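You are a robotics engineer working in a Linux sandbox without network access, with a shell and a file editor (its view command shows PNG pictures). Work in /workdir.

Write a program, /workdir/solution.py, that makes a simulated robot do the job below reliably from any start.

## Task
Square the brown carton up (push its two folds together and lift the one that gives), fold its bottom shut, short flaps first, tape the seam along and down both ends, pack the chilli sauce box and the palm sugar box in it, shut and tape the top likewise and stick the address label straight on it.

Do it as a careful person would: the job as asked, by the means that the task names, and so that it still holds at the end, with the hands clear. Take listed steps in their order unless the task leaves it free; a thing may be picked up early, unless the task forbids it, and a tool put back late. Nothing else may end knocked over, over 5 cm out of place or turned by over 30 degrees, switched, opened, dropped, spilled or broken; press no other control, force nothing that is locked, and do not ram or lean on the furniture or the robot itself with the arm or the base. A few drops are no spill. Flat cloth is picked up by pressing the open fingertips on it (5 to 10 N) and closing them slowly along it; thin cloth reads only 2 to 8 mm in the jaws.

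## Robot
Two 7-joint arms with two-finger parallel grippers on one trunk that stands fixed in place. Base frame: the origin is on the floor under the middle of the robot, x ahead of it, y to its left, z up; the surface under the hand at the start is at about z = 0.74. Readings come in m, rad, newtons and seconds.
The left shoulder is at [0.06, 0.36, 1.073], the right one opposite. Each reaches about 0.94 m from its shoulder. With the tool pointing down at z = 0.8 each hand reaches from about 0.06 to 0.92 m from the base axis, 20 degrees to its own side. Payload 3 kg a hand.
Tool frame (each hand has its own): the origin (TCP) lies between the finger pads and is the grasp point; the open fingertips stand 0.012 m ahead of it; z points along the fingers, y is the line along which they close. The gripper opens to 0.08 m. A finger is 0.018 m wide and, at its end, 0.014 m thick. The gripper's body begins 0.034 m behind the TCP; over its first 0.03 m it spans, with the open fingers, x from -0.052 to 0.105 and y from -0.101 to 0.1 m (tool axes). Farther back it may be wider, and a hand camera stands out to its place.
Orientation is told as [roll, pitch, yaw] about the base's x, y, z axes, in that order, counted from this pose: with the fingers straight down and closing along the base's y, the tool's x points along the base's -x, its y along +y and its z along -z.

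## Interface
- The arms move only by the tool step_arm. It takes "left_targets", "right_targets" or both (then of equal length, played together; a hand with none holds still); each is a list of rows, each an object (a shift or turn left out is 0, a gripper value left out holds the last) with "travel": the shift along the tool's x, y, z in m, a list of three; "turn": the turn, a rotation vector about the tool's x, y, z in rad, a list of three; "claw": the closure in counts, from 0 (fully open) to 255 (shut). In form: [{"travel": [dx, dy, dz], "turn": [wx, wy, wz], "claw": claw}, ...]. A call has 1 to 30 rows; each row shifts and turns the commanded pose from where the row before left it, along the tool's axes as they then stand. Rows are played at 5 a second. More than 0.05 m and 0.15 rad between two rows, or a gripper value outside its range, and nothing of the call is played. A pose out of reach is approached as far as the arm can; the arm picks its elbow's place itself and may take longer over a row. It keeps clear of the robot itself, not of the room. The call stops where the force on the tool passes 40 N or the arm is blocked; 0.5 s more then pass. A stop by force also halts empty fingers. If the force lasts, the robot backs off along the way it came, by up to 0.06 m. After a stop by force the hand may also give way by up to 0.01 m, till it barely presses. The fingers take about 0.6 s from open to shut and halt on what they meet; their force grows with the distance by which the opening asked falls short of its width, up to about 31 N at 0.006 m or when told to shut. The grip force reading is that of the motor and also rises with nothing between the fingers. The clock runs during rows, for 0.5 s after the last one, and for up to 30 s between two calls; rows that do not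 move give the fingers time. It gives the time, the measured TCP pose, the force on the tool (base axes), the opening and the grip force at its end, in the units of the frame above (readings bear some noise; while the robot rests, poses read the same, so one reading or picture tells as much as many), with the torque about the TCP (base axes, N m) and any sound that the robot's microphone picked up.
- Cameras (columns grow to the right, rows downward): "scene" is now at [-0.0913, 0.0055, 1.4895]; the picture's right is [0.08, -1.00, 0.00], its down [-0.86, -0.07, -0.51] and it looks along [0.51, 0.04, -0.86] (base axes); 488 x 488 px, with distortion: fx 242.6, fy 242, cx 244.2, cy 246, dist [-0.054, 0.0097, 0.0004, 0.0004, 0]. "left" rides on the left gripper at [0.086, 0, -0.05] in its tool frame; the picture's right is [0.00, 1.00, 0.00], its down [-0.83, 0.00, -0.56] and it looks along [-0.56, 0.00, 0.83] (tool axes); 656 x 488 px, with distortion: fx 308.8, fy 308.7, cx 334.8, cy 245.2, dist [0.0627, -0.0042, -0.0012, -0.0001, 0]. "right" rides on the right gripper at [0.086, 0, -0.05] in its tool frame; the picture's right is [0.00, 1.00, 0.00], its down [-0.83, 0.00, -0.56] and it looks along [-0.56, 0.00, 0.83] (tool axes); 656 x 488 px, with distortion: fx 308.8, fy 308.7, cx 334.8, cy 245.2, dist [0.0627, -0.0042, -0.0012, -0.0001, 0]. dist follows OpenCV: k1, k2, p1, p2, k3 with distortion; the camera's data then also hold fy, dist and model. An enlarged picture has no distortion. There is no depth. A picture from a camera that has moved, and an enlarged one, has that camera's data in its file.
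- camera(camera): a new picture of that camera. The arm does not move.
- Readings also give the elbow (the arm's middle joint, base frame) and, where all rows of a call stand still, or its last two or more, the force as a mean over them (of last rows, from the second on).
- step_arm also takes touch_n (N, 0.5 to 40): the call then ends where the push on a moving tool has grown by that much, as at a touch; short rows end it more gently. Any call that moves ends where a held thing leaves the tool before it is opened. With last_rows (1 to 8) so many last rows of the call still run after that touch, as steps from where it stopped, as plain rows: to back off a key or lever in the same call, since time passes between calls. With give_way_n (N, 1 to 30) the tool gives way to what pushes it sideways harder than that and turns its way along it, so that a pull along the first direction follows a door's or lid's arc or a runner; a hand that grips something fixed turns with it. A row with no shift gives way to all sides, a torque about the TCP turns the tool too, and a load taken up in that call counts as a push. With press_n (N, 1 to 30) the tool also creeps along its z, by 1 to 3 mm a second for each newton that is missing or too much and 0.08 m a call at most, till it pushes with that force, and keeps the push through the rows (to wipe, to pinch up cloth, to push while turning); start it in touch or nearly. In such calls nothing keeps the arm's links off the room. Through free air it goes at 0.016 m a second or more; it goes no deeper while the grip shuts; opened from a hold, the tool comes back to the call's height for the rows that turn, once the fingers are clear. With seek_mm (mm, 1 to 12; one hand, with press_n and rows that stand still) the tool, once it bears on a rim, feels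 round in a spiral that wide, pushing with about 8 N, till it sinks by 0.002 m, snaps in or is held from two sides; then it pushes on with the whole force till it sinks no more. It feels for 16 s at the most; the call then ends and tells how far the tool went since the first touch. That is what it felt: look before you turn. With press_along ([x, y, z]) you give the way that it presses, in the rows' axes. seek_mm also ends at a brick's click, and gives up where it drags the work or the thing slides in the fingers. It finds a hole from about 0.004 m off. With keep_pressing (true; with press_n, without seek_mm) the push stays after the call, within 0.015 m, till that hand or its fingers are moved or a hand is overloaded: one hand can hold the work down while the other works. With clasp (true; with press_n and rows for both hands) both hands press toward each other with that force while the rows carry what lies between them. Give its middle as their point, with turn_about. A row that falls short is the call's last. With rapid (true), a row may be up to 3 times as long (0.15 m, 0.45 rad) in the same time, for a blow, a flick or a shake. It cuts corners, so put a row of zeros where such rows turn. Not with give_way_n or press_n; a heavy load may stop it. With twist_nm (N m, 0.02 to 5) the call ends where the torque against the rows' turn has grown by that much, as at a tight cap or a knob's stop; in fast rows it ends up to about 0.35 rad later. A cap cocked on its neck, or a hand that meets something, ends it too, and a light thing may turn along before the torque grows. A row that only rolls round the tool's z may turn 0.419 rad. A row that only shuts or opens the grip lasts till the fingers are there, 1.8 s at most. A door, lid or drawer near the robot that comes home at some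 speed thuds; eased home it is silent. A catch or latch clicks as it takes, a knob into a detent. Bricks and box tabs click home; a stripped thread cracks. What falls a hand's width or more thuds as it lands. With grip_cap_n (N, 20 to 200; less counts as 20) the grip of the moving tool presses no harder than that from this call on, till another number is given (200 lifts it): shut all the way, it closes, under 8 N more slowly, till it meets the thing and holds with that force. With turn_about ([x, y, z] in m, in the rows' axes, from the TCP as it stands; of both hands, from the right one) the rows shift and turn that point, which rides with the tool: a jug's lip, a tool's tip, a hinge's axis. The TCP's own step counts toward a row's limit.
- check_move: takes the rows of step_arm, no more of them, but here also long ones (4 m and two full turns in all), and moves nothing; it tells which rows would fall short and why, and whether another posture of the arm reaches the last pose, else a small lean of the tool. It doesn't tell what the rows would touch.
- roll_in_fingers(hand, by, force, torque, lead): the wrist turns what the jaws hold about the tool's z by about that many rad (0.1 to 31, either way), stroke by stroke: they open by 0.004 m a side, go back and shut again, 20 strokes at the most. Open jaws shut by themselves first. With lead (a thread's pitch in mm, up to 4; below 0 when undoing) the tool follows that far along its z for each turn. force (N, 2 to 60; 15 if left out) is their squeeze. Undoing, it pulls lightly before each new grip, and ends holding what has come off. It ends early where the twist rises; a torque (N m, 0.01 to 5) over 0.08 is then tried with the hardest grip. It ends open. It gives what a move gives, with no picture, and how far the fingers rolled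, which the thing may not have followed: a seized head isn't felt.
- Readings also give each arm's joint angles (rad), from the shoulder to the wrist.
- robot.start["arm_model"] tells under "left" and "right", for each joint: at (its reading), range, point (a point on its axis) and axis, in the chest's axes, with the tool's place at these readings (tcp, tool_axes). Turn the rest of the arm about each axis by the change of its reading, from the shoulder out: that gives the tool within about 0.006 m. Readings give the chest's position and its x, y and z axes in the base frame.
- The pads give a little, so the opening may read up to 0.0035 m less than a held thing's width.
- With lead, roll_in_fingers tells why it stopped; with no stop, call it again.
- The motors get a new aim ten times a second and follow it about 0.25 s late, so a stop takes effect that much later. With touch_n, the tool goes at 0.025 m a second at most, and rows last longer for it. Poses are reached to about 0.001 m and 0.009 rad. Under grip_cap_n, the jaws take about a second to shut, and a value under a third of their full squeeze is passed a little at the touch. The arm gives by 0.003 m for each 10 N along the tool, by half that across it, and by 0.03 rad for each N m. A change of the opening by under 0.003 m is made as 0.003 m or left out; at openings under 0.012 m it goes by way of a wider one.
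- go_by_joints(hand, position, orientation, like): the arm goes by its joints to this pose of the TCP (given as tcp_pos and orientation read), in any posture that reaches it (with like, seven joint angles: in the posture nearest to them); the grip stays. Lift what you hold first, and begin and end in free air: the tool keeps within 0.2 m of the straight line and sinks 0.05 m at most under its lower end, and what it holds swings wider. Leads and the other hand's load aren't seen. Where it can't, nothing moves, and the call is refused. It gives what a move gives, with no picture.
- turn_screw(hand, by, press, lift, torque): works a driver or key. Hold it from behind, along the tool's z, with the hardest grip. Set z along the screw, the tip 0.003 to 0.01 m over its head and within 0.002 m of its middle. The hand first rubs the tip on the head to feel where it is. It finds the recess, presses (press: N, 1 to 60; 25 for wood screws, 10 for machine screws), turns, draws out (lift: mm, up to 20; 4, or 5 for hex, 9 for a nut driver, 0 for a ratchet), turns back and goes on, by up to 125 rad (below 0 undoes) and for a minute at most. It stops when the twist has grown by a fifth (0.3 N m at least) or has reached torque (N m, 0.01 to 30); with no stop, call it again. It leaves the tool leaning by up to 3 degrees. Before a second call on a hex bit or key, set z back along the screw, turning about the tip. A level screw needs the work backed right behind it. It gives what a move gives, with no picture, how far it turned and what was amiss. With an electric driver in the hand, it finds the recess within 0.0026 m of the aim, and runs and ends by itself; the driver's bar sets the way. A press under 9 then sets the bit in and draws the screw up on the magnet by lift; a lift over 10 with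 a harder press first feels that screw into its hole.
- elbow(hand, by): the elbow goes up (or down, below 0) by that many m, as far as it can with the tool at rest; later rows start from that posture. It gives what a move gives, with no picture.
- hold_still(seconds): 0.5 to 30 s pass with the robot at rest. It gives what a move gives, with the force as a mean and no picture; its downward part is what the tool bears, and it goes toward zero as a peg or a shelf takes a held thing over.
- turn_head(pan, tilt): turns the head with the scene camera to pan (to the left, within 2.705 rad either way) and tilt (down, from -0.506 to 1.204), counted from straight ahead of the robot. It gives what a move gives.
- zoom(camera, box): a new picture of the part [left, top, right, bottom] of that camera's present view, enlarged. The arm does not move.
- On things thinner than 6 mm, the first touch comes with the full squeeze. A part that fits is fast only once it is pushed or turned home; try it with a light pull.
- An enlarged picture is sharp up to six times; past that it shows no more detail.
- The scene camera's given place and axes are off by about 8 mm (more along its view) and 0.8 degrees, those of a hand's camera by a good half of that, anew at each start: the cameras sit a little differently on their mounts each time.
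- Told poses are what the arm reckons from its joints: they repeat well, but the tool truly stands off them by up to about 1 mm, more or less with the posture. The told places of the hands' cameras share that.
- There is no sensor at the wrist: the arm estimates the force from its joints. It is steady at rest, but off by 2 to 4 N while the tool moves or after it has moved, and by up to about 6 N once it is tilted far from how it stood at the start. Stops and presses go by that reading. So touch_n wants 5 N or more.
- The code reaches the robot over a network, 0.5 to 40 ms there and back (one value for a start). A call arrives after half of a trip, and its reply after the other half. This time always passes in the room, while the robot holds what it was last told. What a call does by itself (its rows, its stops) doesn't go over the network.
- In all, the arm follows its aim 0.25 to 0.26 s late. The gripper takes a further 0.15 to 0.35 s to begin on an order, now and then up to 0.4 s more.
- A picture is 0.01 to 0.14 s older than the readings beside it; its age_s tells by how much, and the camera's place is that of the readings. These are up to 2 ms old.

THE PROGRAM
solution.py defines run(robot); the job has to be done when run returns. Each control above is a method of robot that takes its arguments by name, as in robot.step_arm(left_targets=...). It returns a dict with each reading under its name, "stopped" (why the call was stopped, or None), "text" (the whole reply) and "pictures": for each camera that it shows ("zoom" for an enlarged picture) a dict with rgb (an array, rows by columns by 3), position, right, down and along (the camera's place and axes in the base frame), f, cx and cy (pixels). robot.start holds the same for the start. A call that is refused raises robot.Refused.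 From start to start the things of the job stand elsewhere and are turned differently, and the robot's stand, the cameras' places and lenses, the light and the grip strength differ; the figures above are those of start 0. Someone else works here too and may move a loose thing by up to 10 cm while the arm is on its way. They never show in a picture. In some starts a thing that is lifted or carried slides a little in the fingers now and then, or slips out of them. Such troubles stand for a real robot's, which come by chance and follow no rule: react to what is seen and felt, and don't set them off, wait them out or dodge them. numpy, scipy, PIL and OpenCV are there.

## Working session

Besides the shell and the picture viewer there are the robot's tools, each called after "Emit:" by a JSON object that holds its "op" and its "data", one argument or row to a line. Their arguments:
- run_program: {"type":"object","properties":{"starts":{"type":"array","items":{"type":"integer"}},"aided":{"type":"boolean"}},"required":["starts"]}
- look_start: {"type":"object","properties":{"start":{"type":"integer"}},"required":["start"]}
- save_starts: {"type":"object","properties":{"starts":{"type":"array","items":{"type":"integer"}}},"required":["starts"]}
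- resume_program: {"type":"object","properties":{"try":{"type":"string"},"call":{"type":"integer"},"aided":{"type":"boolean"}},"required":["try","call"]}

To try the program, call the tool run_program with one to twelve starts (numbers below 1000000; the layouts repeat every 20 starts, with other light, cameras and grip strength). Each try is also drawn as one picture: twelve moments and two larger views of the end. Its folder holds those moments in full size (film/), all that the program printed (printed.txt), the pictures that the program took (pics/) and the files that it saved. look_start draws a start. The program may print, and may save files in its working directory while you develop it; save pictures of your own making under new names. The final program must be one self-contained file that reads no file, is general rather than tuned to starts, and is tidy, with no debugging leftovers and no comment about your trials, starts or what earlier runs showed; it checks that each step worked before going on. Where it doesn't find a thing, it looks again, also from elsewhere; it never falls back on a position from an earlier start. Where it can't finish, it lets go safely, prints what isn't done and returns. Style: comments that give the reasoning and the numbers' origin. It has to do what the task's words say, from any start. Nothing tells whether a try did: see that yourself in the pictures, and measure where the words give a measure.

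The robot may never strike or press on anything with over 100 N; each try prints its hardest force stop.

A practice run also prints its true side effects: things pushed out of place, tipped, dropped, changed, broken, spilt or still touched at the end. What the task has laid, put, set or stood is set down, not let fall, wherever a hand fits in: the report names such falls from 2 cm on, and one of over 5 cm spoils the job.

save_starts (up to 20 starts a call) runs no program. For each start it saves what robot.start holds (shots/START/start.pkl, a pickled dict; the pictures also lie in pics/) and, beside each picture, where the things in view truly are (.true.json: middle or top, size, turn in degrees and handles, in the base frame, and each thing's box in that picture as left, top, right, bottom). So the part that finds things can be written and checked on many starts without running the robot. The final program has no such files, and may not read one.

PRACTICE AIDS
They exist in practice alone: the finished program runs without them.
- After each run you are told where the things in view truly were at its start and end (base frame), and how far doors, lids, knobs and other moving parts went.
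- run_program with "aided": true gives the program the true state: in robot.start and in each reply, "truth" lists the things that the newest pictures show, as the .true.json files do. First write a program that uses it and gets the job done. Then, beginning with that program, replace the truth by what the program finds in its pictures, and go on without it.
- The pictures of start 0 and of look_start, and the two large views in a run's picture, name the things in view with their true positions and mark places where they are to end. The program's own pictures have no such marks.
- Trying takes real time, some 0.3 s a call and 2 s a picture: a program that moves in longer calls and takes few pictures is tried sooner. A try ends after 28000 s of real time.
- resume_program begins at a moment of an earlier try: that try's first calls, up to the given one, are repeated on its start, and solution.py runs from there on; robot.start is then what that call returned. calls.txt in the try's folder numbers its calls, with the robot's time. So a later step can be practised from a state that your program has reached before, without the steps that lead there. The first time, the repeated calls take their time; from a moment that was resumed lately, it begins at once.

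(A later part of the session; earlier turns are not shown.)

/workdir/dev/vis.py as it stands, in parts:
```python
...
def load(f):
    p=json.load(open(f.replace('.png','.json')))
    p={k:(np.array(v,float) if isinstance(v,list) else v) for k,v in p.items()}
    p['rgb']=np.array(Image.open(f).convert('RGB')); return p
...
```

```bash
cd /workdir/dev; cat carton.py flaps.py gun.py boxes.py
```

```text
# ---------------------------------------------------------------- carton
# In the carton's place, y runs along the seam to the left and x away from the robot.
HALF_LONG, HALF_WIDE = 0.122, 0.087  # to the middle of the board, which is 4 mm thick
BOARD = 0.002                        # half that thickness
WALL, FLAP = 0.101, 0.086
RIM_BOTTOM_UP = TABLE + FLAP + WALL  # height of the long flaps' creases; the short flaps' lie a board lower
RIM_UPRIGHT = TABLE + 0.004 + WALL
REST = {"left": (np.array([0.42, 0.33, 1.08]), down()), "right": (np.array([0.45, -0.50, 1.08]), down())}


def fold_hands(hinge, short_up, long_up, squeeze, leans, overlap, lift=0.0):
    """Both hands at the two folds of the sleeve, whose lower walls rise from the crease at `hinge`.

    Each fold bears on the inner side of a pair of fingers, `overlap` above their tips.
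    """
    long_out, short_out = rot(X, long_up) @ -Z, rot(X, -short_up) @ -Z
    crease = (TABLE + lift + 2 * BOARD * cos(min(short_up, long_up))) * Z
    folds = (crease + 0.24 * rot(X, long_up) @ Y, crease - 0.17 * rot(X, -short_up) @ Y)
    across = unit(folds[0] - folds[1])
    poses = []
    for side, fold, lean in zip((1, -1), folds, leans):
        R = leaning(side * Y, lean)
        # The creases lie on the board's inner face; the finger meets the outer edge of one of the two walls.
        edge = fold + 2 * BOARD * max(side * long_out, -side * short_out, key=lambda out: out @ R[:, 0])
        p = edge - side * across * squeeze / 2 - R @ (-0.009, 0, TIP - overlap)
        p[2] = max(p[2], TABLE + 0.0015 + TIP * cos(lean) + 0.009 * abs(sin(lean)))
        poses += hinge.way([(p, R, claw(0.06))])
    return poses


# Rise of the short and the long wall (deg), squeeze (m), the hands' leans (deg), overlap (m), lift (m) and
# share of the way to the work place.  Once the left fold is up, the two folds are kept level, so that the
# push runs square to the fingers.  The creases spring back, so they are bent on to 132 degrees (they lock
# at 135) before the long wall is laid down.  The left hand leans just enough to clear the wall above it.
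SQUARING = (
    (0, 5, 0.014, (-5, -3), 0.007, 0, 0), (0, 15, 0.012, (0, -3), 0.007, 0, 0), (0, 30, 0.010, (0, -3), 0.007, 0, 0),
    (12, 32, 0.008, (3, 0), 0.008, 0, 0), (25, 33, 0.006, (5, 3), 0.010, 0, 0), (36, 33, 0.004, (7, 5), 0.011, 0, 0),
    (44, 34, 0.004, (9, 5), 0.011, 0.003, 0), (54, 37, 0.004, (13, 5), 0.011, 0.003, 0.5),
    (64, 40, 0.004, (19, 5), 0.011, 0.003, 1), (75, 43, 0.004, (28, 5), 0.011, 0, 1), (86, 46, 0.003, (38, 5), 0.011, 0, 1),
    (86, 28, 0.002, (38, 5), 0.009, 0, 1), (87, 14, 0.001, (34, 5), 0.007, 0, 1), (88, 5, 0, (30, 5), 0.005, 0, 1))


def square_up(arms, hinge, work):
    """Push the folds together and lift the left one; ends with the sleeve on its long wall at `work`."""
    wide = fold_hands(hinge, 0, 0, -0.016, (-5, -3), 0.008)
    for height, step in ((0.92, 0.045), (0.775, 0.045), (wide[0][0][2], 0.005)):
        arms.move(*[(at_height(p, height), R, c) for p, R, c in wide], step=step)
    arms.move(*fold_hands(hinge, 0, 0, 0.014, (-5, -3), 0.008), step=0.003); show(arms,'squeezed')
    end = work(0, -0.12, 0)
    for *shape, share in SQUARING:
        spot = hinge.origin + share * (end - hinge.origin)
        arms.move(*fold_hands(Place(*spot[:2], hinge.yaw + share * (work.yaw - hinge.yaw)), *shape), step=0.01)
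        show(arms,shape[:2])
        if shape[0] in (36,64,86): pk(arms)
    along = work.axes @ Y
    arms.move([arms.shifted("left", 0.02 * along), arms.shifted("left", 0.03 * along + 0.08 * Z)],
              [arms.shifted("right", -0.03 * along), arms.shifted("right", -0.08 * along)], step=0.02)


def clasp_hands(place, point, roll, lean, gap):
    """Both hands with their spread fingertips on the end walls at `point` = (x, z).

    At roll 0 the cameras point down, at 90 toward the robot, at 180 up; `lean` swings the wrists
    toward the cameras' side, about the line through the fingertips.
    """
    poses = []
    for side in (1, -1):
        R = rot(Y, roll) @ leaning(side * Y, 90 + lean)
        reach = TIP * cos(lean) + 0.009 * abs(sin(lean))
        tip = np.array([point[0], side * (HALF_LONG + BOARD + gap + reach - TIP * cos(lean)), point[1]])
        poses += place.way([(tip - TIP * R[:, 2], R, claw(0.045))])
    return poses


def tip_over(arms, start, end, outline, point, rolls, leans):
    """Clasp the carton by its end walls at `point`, turn its near side up and set it down at `end`.

    `outline` is (half depth, height) of the carton as it stands.
    """
    corners = np.array([(x - point[0], 0, z - point[1]) for x in (-outline[0], outline[0])
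                        for z in (TABLE, TABLE + outline[1])])
    clear = clasp_hands(start, point, rolls[0], leans[0], 0.05)
    arms.move(*clear)
    arms.move(*clasp_hands(start, point, rolls[0], leans[0], 0.004), step=0.01)
    arms.move(*clasp_hands(start, point, rolls[0], leans[0], -0.004), step=0.002); show(arms,'clasp')
    last_x = -(rot(Y, rolls[1] - rolls[0]) @ corners.mean(0))[0]
    ways = []
    for share in np.linspace(0, 1, 1 + round(abs(rolls[1] - rolls[0]) / 7.5)):
        roll = share * (rolls[1] - rolls[0])
        height = TABLE - min((corners @ rot(Y, roll).T)[:, 2])
        spot = start.origin + share * (end.origin - start.origin)
        place = Place(*spot[:2], start.yaw + share * (end.yaw - start.yaw))
        x, lean = point[0] + share * (last_x - point[0]), leans[0] + share * (leans[1] - leans[0])
        ways.append(clasp_hands(place, (x, height + 0.015), rolls[0] + roll, lean, -0.004))
    arms.move(*map(list, zip(*ways)), step=0.015); show(arms,'turned'); pk(arms,'air')
    arms.move(*clasp_hands(end, (last_x, height - 0.001), rolls[1], leans[1], -0.004), step=0.003); show(arms,'down')
    arms.move(*clasp_hands(end, (last_x, height), rolls[1], leans[1], 0.03), step=0.005)
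# ---------------------------------------------------------------- flaps
def on_flap(crease, inward, angle, reach, R, span=(-0.014, 0.014), face=1):
    """The pose in which a fingertip bears on a flap that stands `angle` inward of upright.

    The tip lies `reach` from the crease, on the flap's outer face (1) or its inner one (-1);
    `span` is where the tip is along the tool's y (shut fingers, if left out).
    """
    corners = np.array([(x, y, TIP) for x in (-0.009, 0.009) for y in span]) @ R.T
    along = cos(angle) * Z + sin(angle) * inward
    normal = face * (sin(angle) * Z - cos(angle) * inward)
    sideways = np.cross(along, normal)
    tip = corners.mean(0)
    return (crease + (reach - tip @ along) * along - (tip @ sideways) * sideways
            + (BOARD - (corners @ normal).min()) * normal, R)


def raised(pose, by, *closure):
    return (pose[0] + by * Z, pose[1], *closure)


def spread(arms, carton, rim, both):
    """Bend the far long flap outward, and with `both` the near one too; they spring back halfway.

    The empty carton weighs 1 N, so the pushes must cancel, or else the left hand holds the near flap.
    The hands lean apart diagonally, which keeps the left wrist from the right forearm.
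    """
    near, far = [[(*on_flap(np.array([side * HALF_WIDE, 0, rim]), -side * X, angle, reach, R, face=-1), SHUT)
                  for angle, reach in ((16, 0.072), (0, 0.07), (-20, 0.068), (-40, 0.066), (-65, 0.064), (-90, 0.062))]
                 for side, R in ((-1, leaning(rot(Z, -60) @ -X, 28)), (1, leaning(rot(Z, -45) @ X, 20)))]
    if not both:
        near = [(np.array([-HALF_WIDE, 0.085, rim + FLAP - 0.011]), leaning(Y, 30), claw(0.04))] * len(far)
    ways = carton.way(near), carton.way(far)
    arms.move(*[[raised(way[0], 0.07, way[0][2]), way[0]] for way in ways])
    if not both:
        arms.grip("left", SHUT); show(arms,'pinched')
    arms.move(*[[pose[:2] for pose in way[1:]] for way in ways], step=0.01); show(arms,'out'); pk(arms)
    arms.move(*[[way[-2][:2], way[-3][:2]] for way in ways], step=0.025)
    if not both:
        arms.grip("left", claw(0.04))
    arms.move(*[raised(way[-3], 0.08) for way in ways], step=0.025)


def shut_flaps(arms, carton, rim, both):
    """Fold the short flaps, then the near and the far long one; ends with the left hand holding these two."""
    # The short flaps go in together, so that the pushes cancel.  The right hand's open fingers end on both;
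    # it stands 35 mm beyond the seam with its camera over the spread flap, to leave room for the near flap.
    low = rim - 2 * BOARD
    left = [on_flap(np.array([0.012, HALF_LONG, low]), -Y, angle, reach, leaning(Y, 60))
            for angle, reach in ((-14, 0.062), (0, 0.055), (15, 0.043), (35, 0.033), (55, 0.028), (75, 0.028), (88, 0.028), (90, 0.028), (90, 0.028))]
    right = [on_flap(np.array([0.035, -HALF_LONG, low]), Y, angle, reach, down(180), span=(0.040, 0.054))
             for angle, reach in ((-14, 0.074), (0, 0.072), (18, 0.071), (33, 0.07), (44, 0.07), (52, 0.07), (60, 0.07), (75, 0.072), (90, 0.075))]
    arms.move(carton.way([raised(left[0], 0.06, SHUT), left[0]]), carton.way([raised(right[0], 0.06, OPEN), right[0]]))
    arms.move(carton.way(left[1:4]), carton.way(right[1:4]), step=0.008); show(arms,'35'); pk(arms)
    arms.move(carton.way(left[4:]), carton.way(right[4:]), step=0.008); show(arms,'shorts'); pk(arms)
    joints(arms,'left'); joints(arms,'right')

    # The near flap: the fingertip slides toward the crease as it pushes, which holds the carton down.
    near = [on_flap(np.array([-HALF_WIDE, y, rim]), X, angle, reach, leaning(rot(Z, swing) @ -X, 45))
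            for angle, reach, y, swing in ((-62, 0.074, 0.07, -65), (-45, 0.073, 0.07, -65), (-22, 0.072, 0.07, -65), (0, 0.07, 0.07, -65),
                                           (20, 0.063, 0.07, -65), (42, 0.056, 0.07, -65), (65, 0.052, 0.07, -55), (90, 0.05, 0.07, -45))]
    near = near if both else near[2:]
    R = near[0][1]
    clear = arms.shifted("left", carton.axes @ (0, 0.06, 0.04))
    arms.go("left", [clear] + carton.way([(np.array([-0.19, 0.16, rim + 0.1]), R), (near[0][0] + (-0.025, 0.015, 0.02), R), near[0]]))
    arms.go("left", carton.way(near[1:-2]), step=0.008); show(arms,'near 42'); pk(arms); joints(arms,'left')
    # Half shut, it already keeps the short flaps down, so the right hand can leave.
    arms.go("right", [arms.shifted("right", 0.09 * Z), *carton.way([(np.array([0.1, -0.08, rim + 0.12]), leaning(-Y, 10), claw(0.06))])])
    arms.go("left", carton.way(near[-2:]), step=0.008); show(arms,'near 90'); pk(arms)

    # The far flap is drawn in by the farther of two open fingers; the nearer one then lands on the near flap.
    R = leaning(-Y, 10)
    far = [on_flap(np.array([HALF_WIDE, -0.06, rim]), -X, angle, reach, R, span=(-0.044, -0.030))
           for angle, reach in ((-30, 0.076), (-15, 0.076), (0, 0.075), (20, 0.07), (45, 0.06), (70, 0.053), (90, 0.05))]
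    behind = (np.array([HALF_WIDE + FLAP + 0.005, -0.06, rim + 0.04]) - R @ (0, -0.030, TIP), R)
    arms.go("right", carton.way([raised(behind, 0.06), behind]))
    arms.go("right", carton.way(far[:3]), step=0.008); show(arms,'far 0'); pk(arms)
    arms.go("right", carton.way(far[3:]), step=0.008); show(arms,'far 90'); pk(arms)

    R = leaning(Y, 15)
    hold = on_flap(np.array([0, 0.075, rim]), -X, 90, 0, R)
    arms.go("left", [arms.shifted("left", carton.axes @ (-0.02, 0.02, 0.04)), *carton.way([raised(hold, 0.04, claw(0.06)), raised(hold, 0.01)])])
    arms.go("left", carton.way([raised(hold, -0.002)]), step=0.004)
    arms.shift("right", carton.axes @ (0, -0.03, 0.08)); show(arms,'held'); pk(arms)
# ---------------------------------------------------------------- tape gun
# The gun's own axes: u from the handle to the roller, v across (it tapes toward -v), w up as it lies.
GUN_MID = 0.769
GUN_GRIP = np.array([-0.095, -0.017, 0.005])
GUN_SLANT = 43
ROLLER = np.array([0.1415, -0.0495, 0.0])
GUN_TOE = np.array([0.1535, -0.0495, -0.029])


def gun_hand(point, where, axes, slant=GUN_SLANT):
    """The hand's pose that has the gun's `point` at `where`, with the gun's axes as given."""
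    return where + axes @ (GUN_GRIP - point), axes @ rot(Y, -slant) @ down()


def raising_way(gun, heading):
    """From the gun lying at `gun` to upright, its toe on the table for as long as it would droop."""
    toe = gun(*GUN_TOE[:2], TABLE + 0.0005)
    pivot = np.array([min(toe[0], 0.64), toe[1], toe[2]])
    way = []
    for pitch, swing, slide, lift in ((0, 0, 0, 0), (10, 0, 0.2, 0), (20, 0, 0.45, 0), (30, 0, 0.7, 0), (40, 0, 1, 0),
                                      (48, 0.1, 1, 0), (55, 0.2, 1, 0), (61, 0.3, 1, 0), (66, 0.4, 1, 0), (70, 0.5, 1, 0.001),
                                      (76, 0.65, 1, 0.008), (83, 0.8, 1, 0.02), (90, 1, 1, 0.04)):
        axes = rot(Z, gun.yaw + swing * (heading + 180 - gun.yaw)) @ rot(Y, pitch)
        way.append(gun_hand(GUN_TOE, toe + slide * (pivot - toe) + lift * Z, axes))
    return way


def taping_pose(carton, top, y, z, beta, slant=46):
    """The roller's axis at `y` along the seam and `z` over the top, the handle `beta` ahead of upright."""
    axes = np.column_stack([(0, -sin(beta), -cos(beta)), (0, -cos(beta), sin(beta)), -X])
    return carton.way([gun_hand(ROLLER, np.array([0, y, top + z]), axes, slant)])[0]


def take_gun(arms, gun, heading):
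    way = raising_way(gun, heading)
    p, R = way[0]
    arms.go("right", [(at_height(arms.aim["right"][0], 1.08), arms.aim["right"][1]), (at_height(p, 1.0), R, claw(0.06)), (p + 0.05 * Z, R)])
    arms.go("right", (p, R), step=0.01)
    arms.grip("right", SHUT); gk(arms,'gripped'); arms.robot.camera(camera='right')
    arms.go("right", way[1:], step=0.03); gk(arms,'up'); arms.robot.camera(camera='right'); joints(arms,'right')
# ---------------------------------------------------------------- boxes
def box_hand(box, height, heading):
    """Fingers down across the box, at whichever of its two headings is nearer to `heading`."""
    return box(0, 0, height), down(heading + wrap(box.yaw - heading, 180))


def move_box(arms, box, top, spot):
    p, R = box_hand(box, top - 0.01, -20)
    arms.go("left", [(at_height(p, 0.93), R, OPEN), (p + 0.04 * Z, R)])
    arms.go("left", (p, R), step=0.015)
    arms.grip("left", SHUT); arms.rest(); show(arms,'gripped',['left'])
    arms.shift("left", 0.01*Z); arms.rest(); show(arms,'lifted',['left'])
    q, S = spot(0, 0, p[2]), rot(Z, wrap(spot.yaw - box.yaw, 180)) @ R
    arms.go("left", [(p + 0.07 * Z, R), (q + 0.07 * Z, S), (q + 0.01 * Z, S)], step=0.03)
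    arms.go("left", (q, S), step=0.004)
    arms.grip("left", OPEN)
    arms.shift("left", 0.12 * Z)
```

```bash
cd /workdir/dev; cat dbg.py truth.py; cat /tmp/r.py /tmp/x.py; cat vis.py mont.py
```

```text
# ---- debugging helpers
def _proj(pic,P):
    d=np.atleast_2d(P)-pic['position']
    x,y,z=d@pic['right'],d@pic['down'],d@pic['along']; x=x/z;y=y/z
    k=pic['dist'] if 'dist' in pic else [0]*5
    r2=x*x+y*y; f=1+k[0]*r2+k[1]*r2*r2
    return np.c_[pic['f']*x*f+pic['cx'],pic.get('fy',pic['f'])*y*f+pic['cy']]
_S={}
def snap(a,P=None,half=70,cam='scene'):
    if P is None: r=a.robot.camera(camera=cam)
    else:
        if cam!='scene' or 'sc' not in _S: _S['sc' if cam=='scene' else 'h']=a.robot.camera(camera=cam)['pictures'][cam]
        base=_S['sc' if cam=='scene' else 'h']
        u,v=_proj(base,P)[0]; H,W=base['rgb'].shape[:2]
        u=np.clip(u,half,W-half); v=np.clip(v,half,H-half)
        r=a.robot.zoom(camera=cam,box=[int(u-half),int(v-half),int(u+half),int(v+half)])
    _S['T']={t['name']:t for t in r.get('truth',[])}
    return _S['T']
def show(a,tag='',hands=HANDS):
    print(tag,*[f"{h[0]}:{np.round(a.pose(h)[0],3)} F{np.round(a.force(h),1)} w{a.width(h)}" for h in hands],*[l for l in a.reading['text'].split('head pan')[-1].split('\n')[1:] if 'stops so far' not in l])
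def joints(a,h): print(h,'q',np.round(a.reading[h+'_joint angles'],2),'elbow',np.round(a.reading[h+'_elbow'],2))
def pk(a,tag='',P=(0.55,-0.1,0.88),half=75):
    T=snap(a,np.array(P),half)
    s=' '.join('%s=%.0f'%(''.join(w[:2] for w in n.split()[2:4]),t['now']) for n,t in sorted(T.items()) if 'now' in t and 'carton' in n and (abs(t['now'])>2.5) and 'back wall' not in n and 'right wall' not in n)
    c=T.get('brown carton',{})
    print(tag,s,c.get('centre'),c.get('yaw'),c.get('tilt')); return T
CAM_P=np.array([0.086,0,-0.05]); CAM_A=unit([-0.56,0,0.83]); CAM_D=unit([-0.83,0,-0.56])
def look_pose(target,direction,dist,right):
    a=unit(direction); r=np.array(right,float); r=unit(r-a*(r@a)); d=np.cross(a,r)
    R=np.c_[r,d,a]@np.c_[[0,1,0],CAM_D,CAM_A].T
    return np.array(target)-a*dist-R@CAM_P,R
def chk(a,left=None,right=None):
    K={}
    for h,way in zip(HANDS,(left,right)):
        if way is None: continue
        p,R=a.aim[h]; rows=[]
        for w in way:
            rows.append({'travel':(R.T@(w[0]-p)).tolist(),'turn':Rotation.from_matrix(R.T@w[1]).as_rotvec().tolist()}); p,R=w[:2]
        K[h+'_targets']=rows
    return a.robot.check_move(**K)['text']
def gk(a,tag=''):
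    p,R=a.pose('right'); T=snap(a,p+R@np.array([-0.07,0,0.07]),70); g=T.get('red tape gun'); s=''
    if g and 'handles' in g:
        c=R.T@(g['centre']-p); h=R.T@(np.array(g['handles'][0])-p); d=c-h
        s='slant %.1f handle in tool %s'%(np.degrees(np.arctan2(d[2],-d[0])),np.round(h,4))
    print(tag,s,'F',np.round(a.force('right'),1),'w',a.width('right'))
# ---- truth-backed perception (development only)
def T_all(a):
    a.robot.turn_head(pan=-0.15,tilt=0.85); _S.pop('sc',None)
    return snap(a)
def see_flat(T):
    c=T['brown carton']; P=Place(*c['centre'][:2],c['yaw']+90); return Place(*P(0,-0.1185,0)[:2],P.yaw)
def see_box(T,n): t=T[n]; return Place(*t['centre'][:2],wrap(t['yaw'],180))
def see_standing(a,sign=1):
    T=pk(a,'carton'); t=T['brown carton']; yaw=wrap(t['yaw']+90-15,180)+15
    P=Place(*t['centre'][:2],yaw); return Place(*P(sign*0.087,0,0)[:2],yaw)
def see_shut(a):
    T=pk(a,'carton'); t=T['brown carton inside']; return Place(*t['top'][:2],wrap(t['yaw']+90-15,180)+15)
def run(robot):
    a=Arms(robot)
    try: job(a)
    except Trouble as e:
        import traceback
        print('TROUBLE',e,[f.lineno for f in traceback.extract_tb(e.__traceback__)]); show(a); joints(a,'left'); joints(a,'right')
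def job(a):
    c=Place(0.525,-0.072,14); top=0.931
    def tp(*k): return taping_pose(c,top,*k,slant=45.5)
    def do(steps,v=0.01):
        a.go('right',[tp(*s) for s in steps],step=v)
    a.shift('left',-0.002*Z); show(a,'holder',['left'])
    for y in (-0.135,-0.133,-0.131,-0.129,-0.126,-0.122):
        do([(-0.145,-0.028,-35)]); do([(-0.139,-0.028,-35)],0.002); a.rest(); f0=a.force('right'); t0=np.array(a.reading['right_ft_torque'])
        do([(y,-0.028,-35)],0.001); a.rest(); print(y,np.round(c.axes.T@(a.force('right')-f0),1),np.round(c.axes.T@(a.reading['right_ft_torque']-t0),2),a.width('right'))
        do([(-0.145,-0.028,-35),(-0.15,-0.065,-35)]); snap(a,c(0,-0.124,0.90),60,'right')
    do([(-0.15,0.03,-20),(-0.08,0.03,8),(-0.08,0.016,8)]); 
    for z in np.arange(0.015,0.006,-0.0007):
        do([(-0.08,z,8)]); show(a,round(z,4),['right'])
import numpy as np, cv2, json, sys
from PIL import Image
sys.path.insert(0,'/workdir/dev')
from base import project
def load(f):
    p=json.load(open(f.replace('.png','.json')))
    p={k:(np.array(v,float) if isinstance(v,list) else v) for k,v in p.items()}
    p['rgb']=np.array(Image.open(f).convert('RGB')); return p
def rect(pic,O,U,V,ur,vr,res=0.0005,grid=0.01):
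    """image: columns = u, rows = -v"""
    us=np.arange(ur[0],ur[1],res); vs=np.arange(vr[1],vr[0],-res)
    uu,vv=np.meshgrid(us,vs)
    P=np.array(O)+uu.reshape(-1,1)*np.array(U)+vv.reshape(-1,1)*np.array(V)
    px=project(pic,P).astype(np.float32).reshape(*uu.shape,2)
    im=cv2.remap(pic['rgb'],px[...,0],px[...,1],cv2.INTER_CUBIC)
    if grid:
        ov=im.copy()
        for g in np.arange(np.ceil(ur[0]/grid)*grid,ur[1],grid):
            c=int(round((g-ur[0])/res)); cv2.line(ov,(c,0),(c,im.shape[0]),(0,255,255),1)
        for g in np.arange(np.ceil(vr[0]/grid)*grid,vr[1],grid):
            c=int(round((vr[1]-g)/res)); cv2.line(ov,(0,c),(im.shape[1],c),(0,255,255),1)
        im=cv2.addWeighted(im,.75,ov,.25,0)
        for g in np.arange(np.ceil(ur[0]/grid)*grid,ur[1],grid):
            c=int(round((g-ur[0])/res)); cv2.putText(im,'%d'%round(g*1000),(c-10,12),0,.35,(255,255,0))
        for g in np.arange(np.ceil(vr[0]/grid)*grid,vr[1],grid):
            c=int(round((vr[1]-g)/res)); cv2.putText(im,'%d'%round(g*1000),(0,c+4),0,.35,(255,255,0))
    return im
def ray(pic,uv):
    K=np.array([[pic['f'],0,pic['cx']],[0,pic.get('fy',pic['f']),pic['cy']],[0,0,1]])
    x,y=cv2.undistortPoints(np.array([[uv]],float),K,np.array(pic['dist'] if 'dist' in pic else [0.]*5))[0,0]
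    d=pic['right']*x+pic['down']*y+pic['along']; return d/np.linalg.norm(d)
def onz(pic,uv,z):
    d=ray(pic,uv); return pic['position']+d*(z-pic['position'][2])/d[2]
def tri(*obs):
    A=np.zeros((3,3));b=np.zeros(3)
    for pic,uv in obs:
        d=ray(pic,uv);M=np.eye(3)-np.outer(d,d);A+=M;b+=M@pic['position']
    return np.linalg.solve(A,b)
def save(ims,out='/tmp/m.png',axis=0):
    if axis==0:
        w=max(i.shape[1] for i in ims); ims=[np.pad(i,((0,4),(0,w-i.shape[1]),(0,0))) for i in ims]
    else:
        h=max(i.shape[0] for i in ims); ims=[np.pad(i,((0,h-i.shape[0]),(0,4),(0,0))) for i in ims]
    Image.fromarray(np.concatenate(ims,axis)).save(out)
import sys
from PIL import Image, ImageDraw
def mont(files,out='/tmp/m.png',cols=3,w=520):
    ims=[Image.open(f).convert('RGB') for f in files]
    ims=[i.resize((w,int(i.height*w/i.width)),Image.LANCZOS) for i in ims]
    h=max(i.height for i in ims); rows=(len(ims)+cols-1)//cols
    W=Image.new('RGB',(w*min(cols,len(ims)),h*rows))
    for k,i in enumerate(ims):
        ImageDraw.Draw(i).text((3,3),files[k].split('/')[-1],fill=(255,0,255))
        W.paste(i,((k%cols)*w,(k//cols)*h))
    W.save(out)
if __name__=='__main__':
    mont(sys.argv[3:],cols=int(sys.argv[1]),w=int(sys.argv[2]))
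```

View /workdir/start0/pics/000_scene.png

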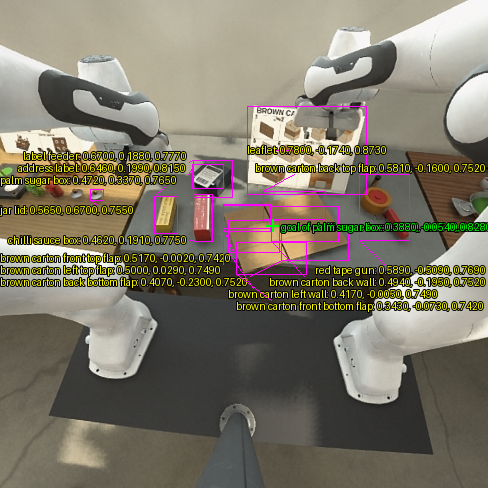

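```bash
cd /workdir; ls; ls runs | tail -60 | tr '\n' ' '; ls runs/052_start21 runs/052_start21/pics | head -60 | tr '\n' ' '; cat dev/base.py | head -40
```

```text
__pycache__
dev
pics
runs
shots
solution.py
start0
002_start4 003_start4 004_start4 005_start4 006_start3 007_start17 008_start17 009_start17 010_start17 011_start17 012_start17 013_start17 014_start17 015_start1 016_start1 017_start1 018_start1 019_start1 020_start1 021_start1 022_start1 023_start1 024_start1 025_start1 026_start1 027_start1 028_start1 029_start1 029_start2 029_start3 029_start4 029_start5 029_start6 030_start21 031_start21 032_start21 033_start21 034_start21 035_start21 036_start21 037_start21 038_start21 039_start21 040_start21 041_start21 042_start21 043_start21 044_start21 045_start21 046_start21 047_start21 048_start21 049_start21 050_start21 051_start21 052_start21 053_start21 054_start21 055_start21 runs/052_start21: calls.txt film film.png pics printed.txt solution.py  runs/052_start21/pics: 144_zoom.json 144_zoom.png 146_right.json 146_right.png 148_right.json 148_right.png 151_right.json 151_right.png 153_scene.json 153_scene.png 154_zoom.json 154_zoom.png 156_left.json 156_left.png import numpy as np, cv2
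from scipy.spatial.transform import Rotation as Rot
R0=np.diag([-1.,1.,-1.])
X,Y,Z=np.eye(3)
rad=np.radians
def rpy2R(o): return Rot.from_euler('xyz',o).as_matrix()@R0
def R2rpy(R): return Rot.from_matrix(R@R0.T).as_euler('xyz')
def rot(axis,deg): return Rot.from_rotvec(np.array(axis,float)/np.linalg.norm(axis)*rad(deg)).as_matrix()
def unit(v): return np.array(v,float)/np.linalg.norm(v)
def tool(z,x):
    z=unit(z); x=unit(np.array(x,float)-z*(z@x)); return np.c_[x,np.cross(z,x),z]
def down(yaw): return rot(Z,yaw)@R0
class B:
    def __init__(s,robot):
        s.r=robot; s.last=robot.start; s.cmd={}
        for h in('left','right'): s.sync(h)
    def meas(s,h): return (np.array(s.last[h+'_tcp_pos']),rpy2R(s.last[h+'_orientation']))
    def sync(s,h): s.cmd[h]=s.meas(h)
    def force(s,h): return np.array(s.last[h+'_contact_force'])
    def move(s,left=None,right=None,v=0.04,w=0.14,**k):
        """left/right: list of (p,R[,claw]) of equal length"""
        ways={h:(x if isinstance(x,list) else [x]) for h,x in(('left',left),('right',right)) if x is not None}
        rows={h:[] for h in ways}; poses={h:[] for h in ways}; cur={h:s.cmd[h] for h in ways}
        for i in range(len(next(iter(ways.values())))):
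            n=1;seg={}
            for h in ways:
                p,R=ways[h][i][:2]; p=cur[h][0] if p is None else np.array(p,float); R=cur[h][1] if R is None else R
                d=p-cur[h][0]; rv=Rot.from_matrix(cur[h][1].T@R).as_rotvec(); seg[h]=(d,rv,p,R)
                n=max(n,int(np.ceil(max(np.linalg.norm(d)/v,np.linalg.norm(rv)/w)-1e-6)))
            for h,(d,rv,p,R) in seg.items():
                for j in range(n):
                    Ri=cur[h][1]@Rot.from_rotvec(rv*j/n).as_matrix()
                    row={'travel':(Ri.T@d/n).tolist(),'turn':(rv/n).tolist()}
                    if len(ways[h][i])>2 and j==0: row['claw']=int(ways[h][i][2])
                    rows[h].append(row); poses[h].append((cur[h][0]+d*(j+1)/n,Ri@Rot.from_rotvec(rv/n).as_matrix()))
                cur[h]=(p,R)
        N=len(next(iter(rows.values())))
        for i in range(0,N,30):
            s.last=s.r.step_arm(**{h+'_targets':rows[h][i:i+30] for h in ways},**k)
            for h in ways:
```

```bash
cd /workdir; for d in runs/002_start4 runs/003_start4 runs/004_start4 runs/005_start4 runs/006_start3; do echo $d: $(ls $d/pics | grep png | tr '\n' ' '); done; ls pics | head -30 | tr '\n' ' '; ls runs/04[5-9]_start21/pics runs/05*_start21/pics | grep -v json | tr '\n' ' '
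```

```text
runs/002_start4: 000_left.png 000_right.png 000_scene.png 005_scene.png 006_zoom.png 007_zoom.png 008_zoom.png 010_right.png 013_left.png
runs/003_start4: 000_left.png 000_right.png 000_scene.png 005_zoom.png 006_zoom.png 007_zoom.png 011_right.png 016_right.png
runs/004_start4: 000_left.png 000_right.png 000_scene.png 005_zoom.png 006_zoom.png 007_zoom.png 011_right.png 017_right.png 018_zoom.png 023_right.png 024_zoom.png 029_right.png 030_zoom.png 034_right.png 040_left.png 041_zoom.png 046_left.png 047_zoom.png
runs/005_start4: 000_left.png 000_right.png 000_scene.png 007_right.png 008_zoom.png 009_right.png 010_zoom.png 014_right.png 015_zoom.png 018_right.png 019_zoom.png 020_right.png 021_zoom.png 025_right.png 026_zoom.png
runs/006_start3: 000_left.png 000_right.png 000_scene.png 003_scene.png 004_zoom.png 017_zoom.png 020_zoom.png 023_zoom.png 025_zoom.png 028_zoom.png 030_zoom.png
runs/045_start21/pics: 060_scene.png 061_zoom.png 065_zoom.png 067_zoom.png 071_zoom.png 073_zoom.png 077_zoom.png 081_zoom.png 085_zoom.png  runs/046_start21/pics: 060_scene.png 061_zoom.png 066_zoom.png 069_zoom.png 072_zoom.png  runs/047_start21/pics: 060_scene.png 061_zoom.png 066_zoom.png 071_zoom.png 075_zoom.png 077_zoom.png 081_zoom.png 085_zoom.png 089_zoom.png 091_zoom.png 096_zoom.png  runs/048_start21/pics: 060_scene.png 061_zoom.png 066_zoom.png 071_zoom.png 075_zoom.png 077_zoom.png 081_zoom.png 085_zoom.png 089_zoom.png 091_zoom.png 096_zoom.png 097_zoom.png 102_zoom.png 103_right.png 107_zoom.png 108_right.png 110_zoom.png 111_right.png  runs/049_start21/pics: 112_right.png 118_scene.png 119_zoom.png 122_zoom.png 128_zoom.png  runs/050_start21/pics: 129_zoom.png  runs/051_start21/pics: 130_zoom.png 132_scene.png 133_zoom.png 135_zoom.png 138_zoom.png 140_zoom.png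 143_zoom.png  runs/052_start21/pics: 144_zoom.png 146_right.png 148_right.png 151_right.png 153_scene.png 154_zoom.png 156_left.png  runs/053_start21/pics: 158_left.png 160_right.png 161_zoom.png 162_left.png 163_zoom.png  runs/054_start21/pics: 113_right.png 128_scene.png 129_zoom.png 130_right.png 131_zoom.png  runs/055_start21/pics: 113_right.png 122_right.png 123_zoom.png 131_right.png 132_zoom.png 140_right.png 141_zoom.png 149_right.png 150_zoom.png 158_right.png 159_zoom.png 167_right.png 168_zoom.png 
```

```bash
cd /workdir; rm -f /tmp/m.png; python3 dev/mont.py 3 520 runs/003_start4/pics/005_zoom.png runs/003_start4/pics/006_zoom.png runs/003_start4/pics/007_zoom.png runs/004_start4/pics/018_zoom.png runs/005_start4/pics/008_zoom.png runs/005_start4/pics/015_zoom.png
```

```text
(no output)
```

View /tmp/m.png

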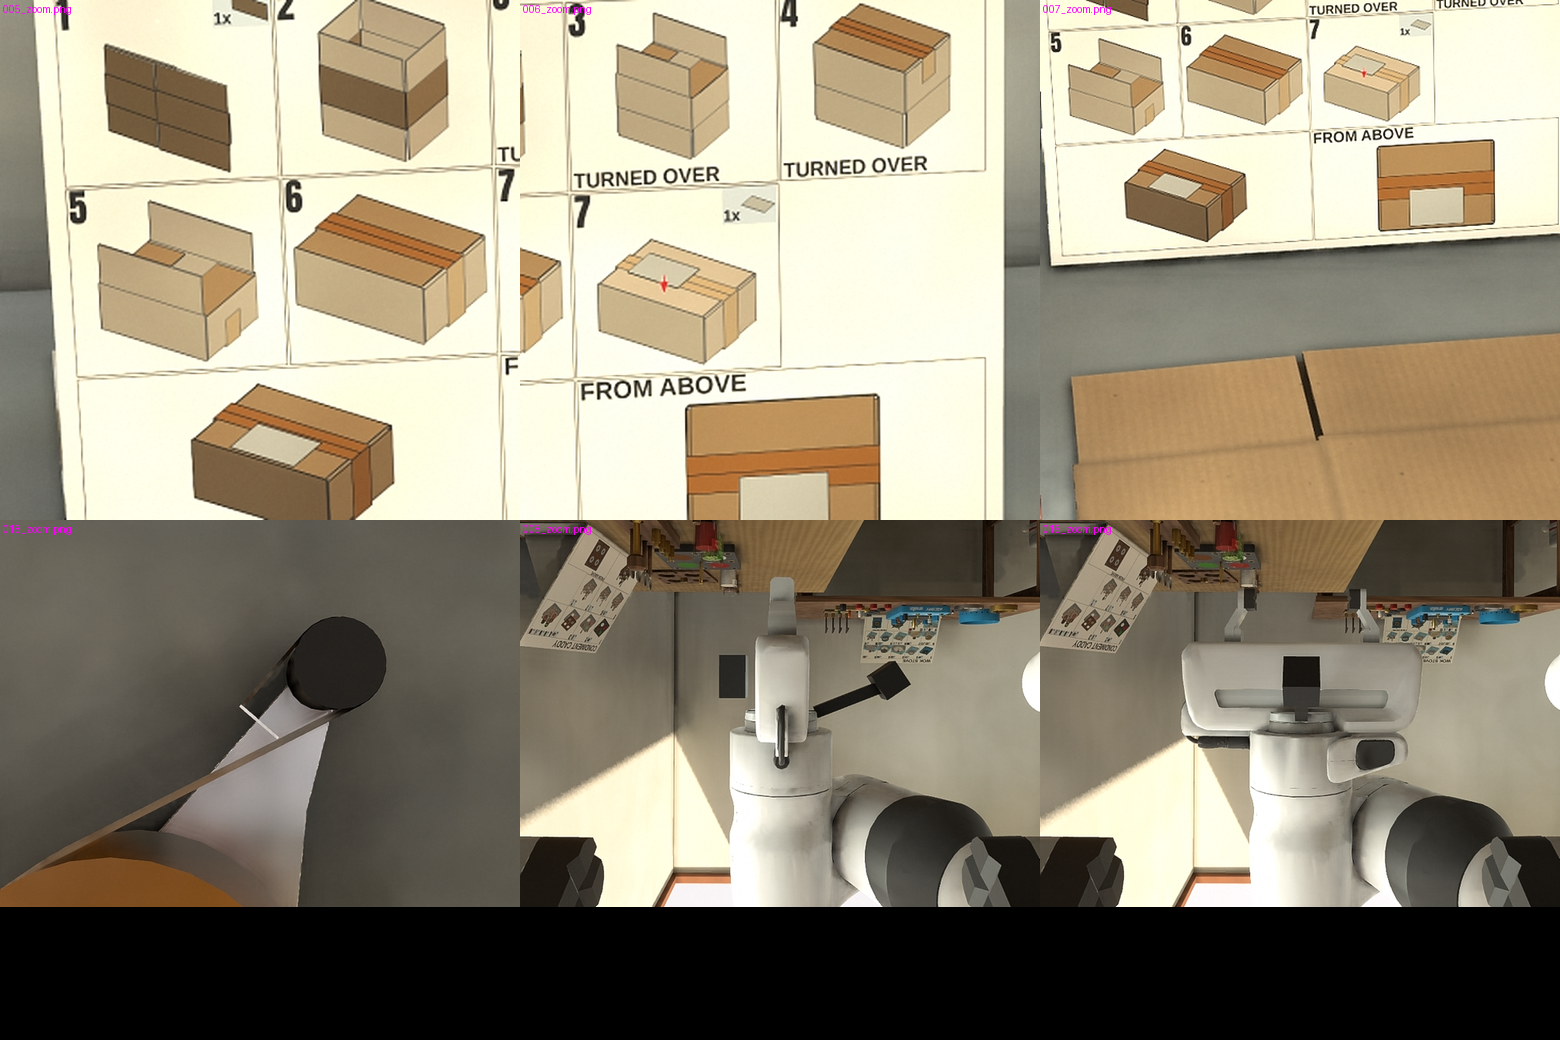

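```bash
cd /workdir/dev; cat dry.py kin.py; cat /tmp/d.py; python3 - <<'E'
import pickle
s=pickle.load(open('/workdir/shots/1/start.pkl','rb')); print(s.keys()); print(s['arm_model']['right'])
E
```

```text
"""kinematic dry run: python3 dry.py  (imports /workdir/solution.py; its dry(a,work) is played for several work places)"""
import sys,runpy,traceback; sys.path.insert(0,'/workdir/dev')
import numpy as np
from kin import ARM,Rot,R2rpy
def segd(a,b,c,d):
    t=np.linspace(0,1,8)[:,None]; P=a+t*(b-a); Q=c+t*(d-c)
    return np.linalg.norm(P[:,None]-Q[None],axis=2).min()
class Fake:
    def __init__(s):
        s.q={h:ARM[h].q0.copy() for h in ARM}; s.c={h:ARM[h].fk(s.q[h])[:2] for h in ARM}; s.log={}; s.w={h:.08 for h in ARM}; s.start=s.read()
    def read(s):
        r={'stopped':None,'text':'','t':0}
        for h in ARM:
            r.update({h+'_tcp_pos':s.c[h][0],h+'_orientation':R2rpy(s.c[h][1]),h+'_contact_force':[0,0,0],h+'_width':s.w[h],h+'_joint angles':s.q[h],h+'_elbow':ARM[h].fk(s.q[h])[2][3]})
        return r
    def step_arm(s,left_targets=None,right_targets=None,**k):
        fr=[f for f in traceback.extract_stack() if f.filename.endswith('solution.py') and f.name not in('move','go','shift','grip')][-1]
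        key=(fr.name,fr.lineno); T={'left':left_targets,'right':right_targets}
        n=len(left_targets or right_targets); acc=0
        for i in range(n):
            for h in ARM:
                if not T[h]: continue
                row=T[h][i]; p,R=s.c[h]
                tr,tu=np.array(row.get('travel',[0,0,0])),np.array(row.get('turn',[0,0,0.]))
                assert np.linalg.norm(tr)<=0.05 and np.linalg.norm(tu)<=0.15
                s.c[h]=(p+R@tr,R@Rot.from_rotvec(tu).as_matrix()); acc+=np.linalg.norm(tr)/0.05+np.linalg.norm(tu)/0.2
            if acc<1 and i<n-1: continue
            acc=0; L={}
            for h in ARM:
                if T[h]:
                    s.q[h],e=ARM[h].ik(*s.c[h],s.q[h],it=14,null=0.06); m=ARM[h].margin(s.q[h])
                    o=s.log.setdefault(key+(h,),[0,9,0,9,None]); o[0]=max(o[0],e)
                    if m.min()<o[1]: o[1]=m.min(); o[2]=m.argmin()+1; o[4]=s.q[h].copy()
                p,R,P,A=ARM[h].fk(s.q[h]); L[h]=[P[0],P[3],P[4],p-0.21*R[:,2],p-0.1*R[:,2]]
            d=min(segd(L['left'][i],L['left'][i+1],L['right'][j],L['right'][j+1]) for i in range(4) for j in range(4))
            for h in ARM:
                if key+(h,) in s.log: s.log[key+(h,)][3]=min(s.log[key+(h,)][3],d)
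        return s.read()
    def hold_still(s,**k): return s.read()
    def turn_head(s,**k): return s.read()
    def go_by_joints(s,hand,position,orientation,like=None):
        from base import rpy2R
        s.c[hand]=(np.array(position),rpy2R(orientation)); s.q[hand],e=ARM[hand].ik(*s.c[hand],np.array(like,float),it=60,null=0.0); 
        if e>1e-3: print('go_by_joints unreachable',e)
        return s.read()
def one(w):
    G=runpy.run_path('/workdir/solution.py'); g=G['dry'].__globals__
    for n in('show','pk','joints','snap','gk'): g[n]=lambda *a,**k:None
    f=Fake(); G['dry'](G['Arms'](f),G['Place'](*w)); out=[str(w)]
    for k,o in f.log.items():
        if o[0]>0.004 or o[1]<LIM or o[3]<0.15: out.append('   %s:%d %s err %.3f margin %.2f (q%d) gap %.2f q %s'%(*k,*o[:4],np.round(o[4],1)))
    return '\n'.join(out[:MAXN])
LIM=0.12; MAXN=7
if __name__=='__main__':
    from multiprocessing import Pool
    W=[eval(x) for x in sys.argv[1:]] or [(0.53,-0.08,15),(0.47,-0.08,15),(0.52,-0.25,15),(0.605,-0.11,15),(0.55,-0.25,15)]
    for r in Pool(2).map(one,W): print(r)
import numpy as np, pickle, sys
sys.path.insert(0,'/workdir/dev')
from base import *
class Arm:
    def __init__(s,m,chest=np.array([0,0,1.073])):
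        s.q0=np.array(m['at']); s.lim=np.array(m['range']); s.pt=np.array(m['point'])+chest
        s.ax=np.array([unit(a) for a in m['axis']]); s.tcp=np.array(m['tcp'])+chest; s.R=np.array(m['tool_axes']).T
        u,_,v=np.linalg.svd(s.R); s.R=u@v
    def fk(s,q):
        R=np.eye(3);t=np.zeros(3);P=[];A=[]
        Rs=Rot.from_rotvec(s.ax*(q-s.q0)[:,None]).as_matrix()
        for i in range(7):
            P.append(R@s.pt[i]+t);A.append(R@s.ax[i])
            t=t+R@(s.pt[i]-Rs[i]@s.pt[i]);R=R@Rs[i]
        return R@s.tcp+t,R@s.R,np.array(P),np.array(A)
    def ik(s,p,R,q,it=30,null=0.1):
        q=q.copy(); mid=s.lim.mean(1); half=(s.lim[:,1]-s.lim[:,0])/2
        for k in range(it):
            p0,Ra,P,A=s.fk(q)
            e=np.r_[p-p0,0.3*Rot.from_matrix(R@Ra.T).as_rotvec()]
            J=np.r_[np.cross(A,p0-P).T,0.3*A.T]
            Ji=J.T@np.linalg.inv(J@J.T+1e-4*np.eye(6))
            u=(q-mid)/half
            g=-null*u**5/half*(k<it-6)*3
            dq=Ji@e+(np.eye(7)-Ji@J)@g
            q=np.clip(q+dq*min(1,0.3/max(1e-9,np.abs(dq).max())),s.lim[:,0],s.lim[:,1])
            if k>8 and np.linalg.norm(e)<1e-4 and np.abs(dq).max()<2e-3: break
        p0,Ra,P,A=s.fk(q)
        return q,np.linalg.norm(p-p0)+0.3*Rot.from_matrix(R@Ra.T).magnitude()
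    def margin(s,q): return np.minimum(q-s.lim[:,0],s.lim[:,1]-q)
    def path(s,way,q=None,verbose=False):
        q=s.q0.copy() if q is None else q; p0,Ra,_,_=s.fk(q); worst=0; mm=np.ones(7)*9; out=[]
        for p,R in [w[:2] for w in way]:
            rv=Rot.from_matrix(Ra.T@R).as_rotvec(); n=int(max(np.linalg.norm(p-p0)/0.06,np.linalg.norm(rv)/0.25))+1; w=0
            for j in range(1,n+1):
                q,e=s.ik(p0+(p-p0)*j/n,Ra@Rot.from_rotvec(rv*j/n).as_matrix(),q); w=max(w,e); mm=np.minimum(mm,s.margin(q))
            p0,Ra=p,R; out.append((w,q.copy())); worst=max(worst,w)
            if verbose: print('  p',np.round(p,3),'err %.3f'%w,'q',np.round(q,2),'elbow',np.round(s.fk(q)[2][3],2))
        return worst,mm,out
D=pickle.load(open('/workdir/shots/4/start.pkl','rb'))
ARM={h:Arm(D['arm_model'][h]) for h in('left','right')}
def dry(a,work):
    a.move(*REST.values())
    square_up(a,Place(*(work(0,-0.12,0)[:2]+[0.03,0]),0),work)
    tip_over(a,work,work,(WALL/2+FLAP,0.178),(0,0.875),(90,180),(0,0))
    a.move([a.shifted('left',work.axes@(0,0.05,0.2)),(work(0,0.2,1.12),work.axes@down(0))],[a.shifted('right',work.axes@(0,-0.05,0.2)),(work(0,-0.2,1.12),work.axes@down(0))])
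    spread(a,work,RIM_BOTTOM_UP); shut_flaps(a,work,RIM_BOTTOM_UP)
    a.move([a.shifted('left',0.1*Z),(work(0,0.2,1.12),work.axes@down(0))],[a.shifted('right',0.1*Z),(work(0,-0.2,1.12),work.axes@down(0))])
    spread(a,work,RIM_UPRIGHT); shut_flaps(a,work,RIM_UPRIGHT)
dict_keys(['stopped', 'text', 't', 'left_tcp_pos', 'left_orientation', 'left_contact_force', 'left_ft_torque', 'left_width', 'left_finger_force', 'left_joint angles', 'left_elbow', 'right_tcp_pos', 'right_orientation', 'right_contact_force', 'right_ft_torque', 'right_width', 'right_finger_force', 'right_joint angles', 'right_elbow', 'chest position', 'chest axes', 'head pan, tilt', 'pictures', 'arm_model'])
{'at': [0.27751, -0.07313, 0.08622, 2.23786, 0.00785, 0.97704, 0.35832], 'range': [[-2.86234, 2.86234], [-1.72788, 1.72788], [-2.86234, 2.86234], [0.10472, 3.03687], [-2.86234, 2.86234], [-0.57596, 3.12414], [-3.64774, 2.07694]], 'point': [[0.06, -0.36, 0.0], [0.06, -0.36, 0.0], [0.0378, -0.3663, 0.3152], [0.1147, -0.337, 0.3212], [0.4556, -0.2084, 0.1746], [0.4556, -0.2084, 0.1746], [0.5379, -0.1774, 0.0676]], 'axis': [[0.0, 0.0, 1.0], [-0.274, 0.9617, 0.0], [-0.0703, -0.02, 0.9973], [-0.3555, 0.9347, -0.0063], [0.7758, 0.2913, -0.5597], [-0.3514, 0.9362, 0.0002], [-0.0003, 0.0001, -1.0]], 'slides': [False, False, False, False, False, False, False], 'tcp': [0.5379, -0.1774, -0.0324], 'tool_axes': [[-1.0, -0.0008, 0.0003], [-0.0008, 1.0, 0.0001], [-0.0003, 0.0001, -1.0]]}
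```

```bash
cd /workdir; rm -f /tmp/m.png; python3 dev/mont.py 3 520 runs/049_start21/pics/112_right.png runs/049_start21/pics/119_zoom.png runs/052_start21/pics/156_left.png runs/055_start21/pics/167_right.png runs/054_start21/pics/129_zoom.png runs/004_start4/pics/017_right.png
```

```text
(no output)
```

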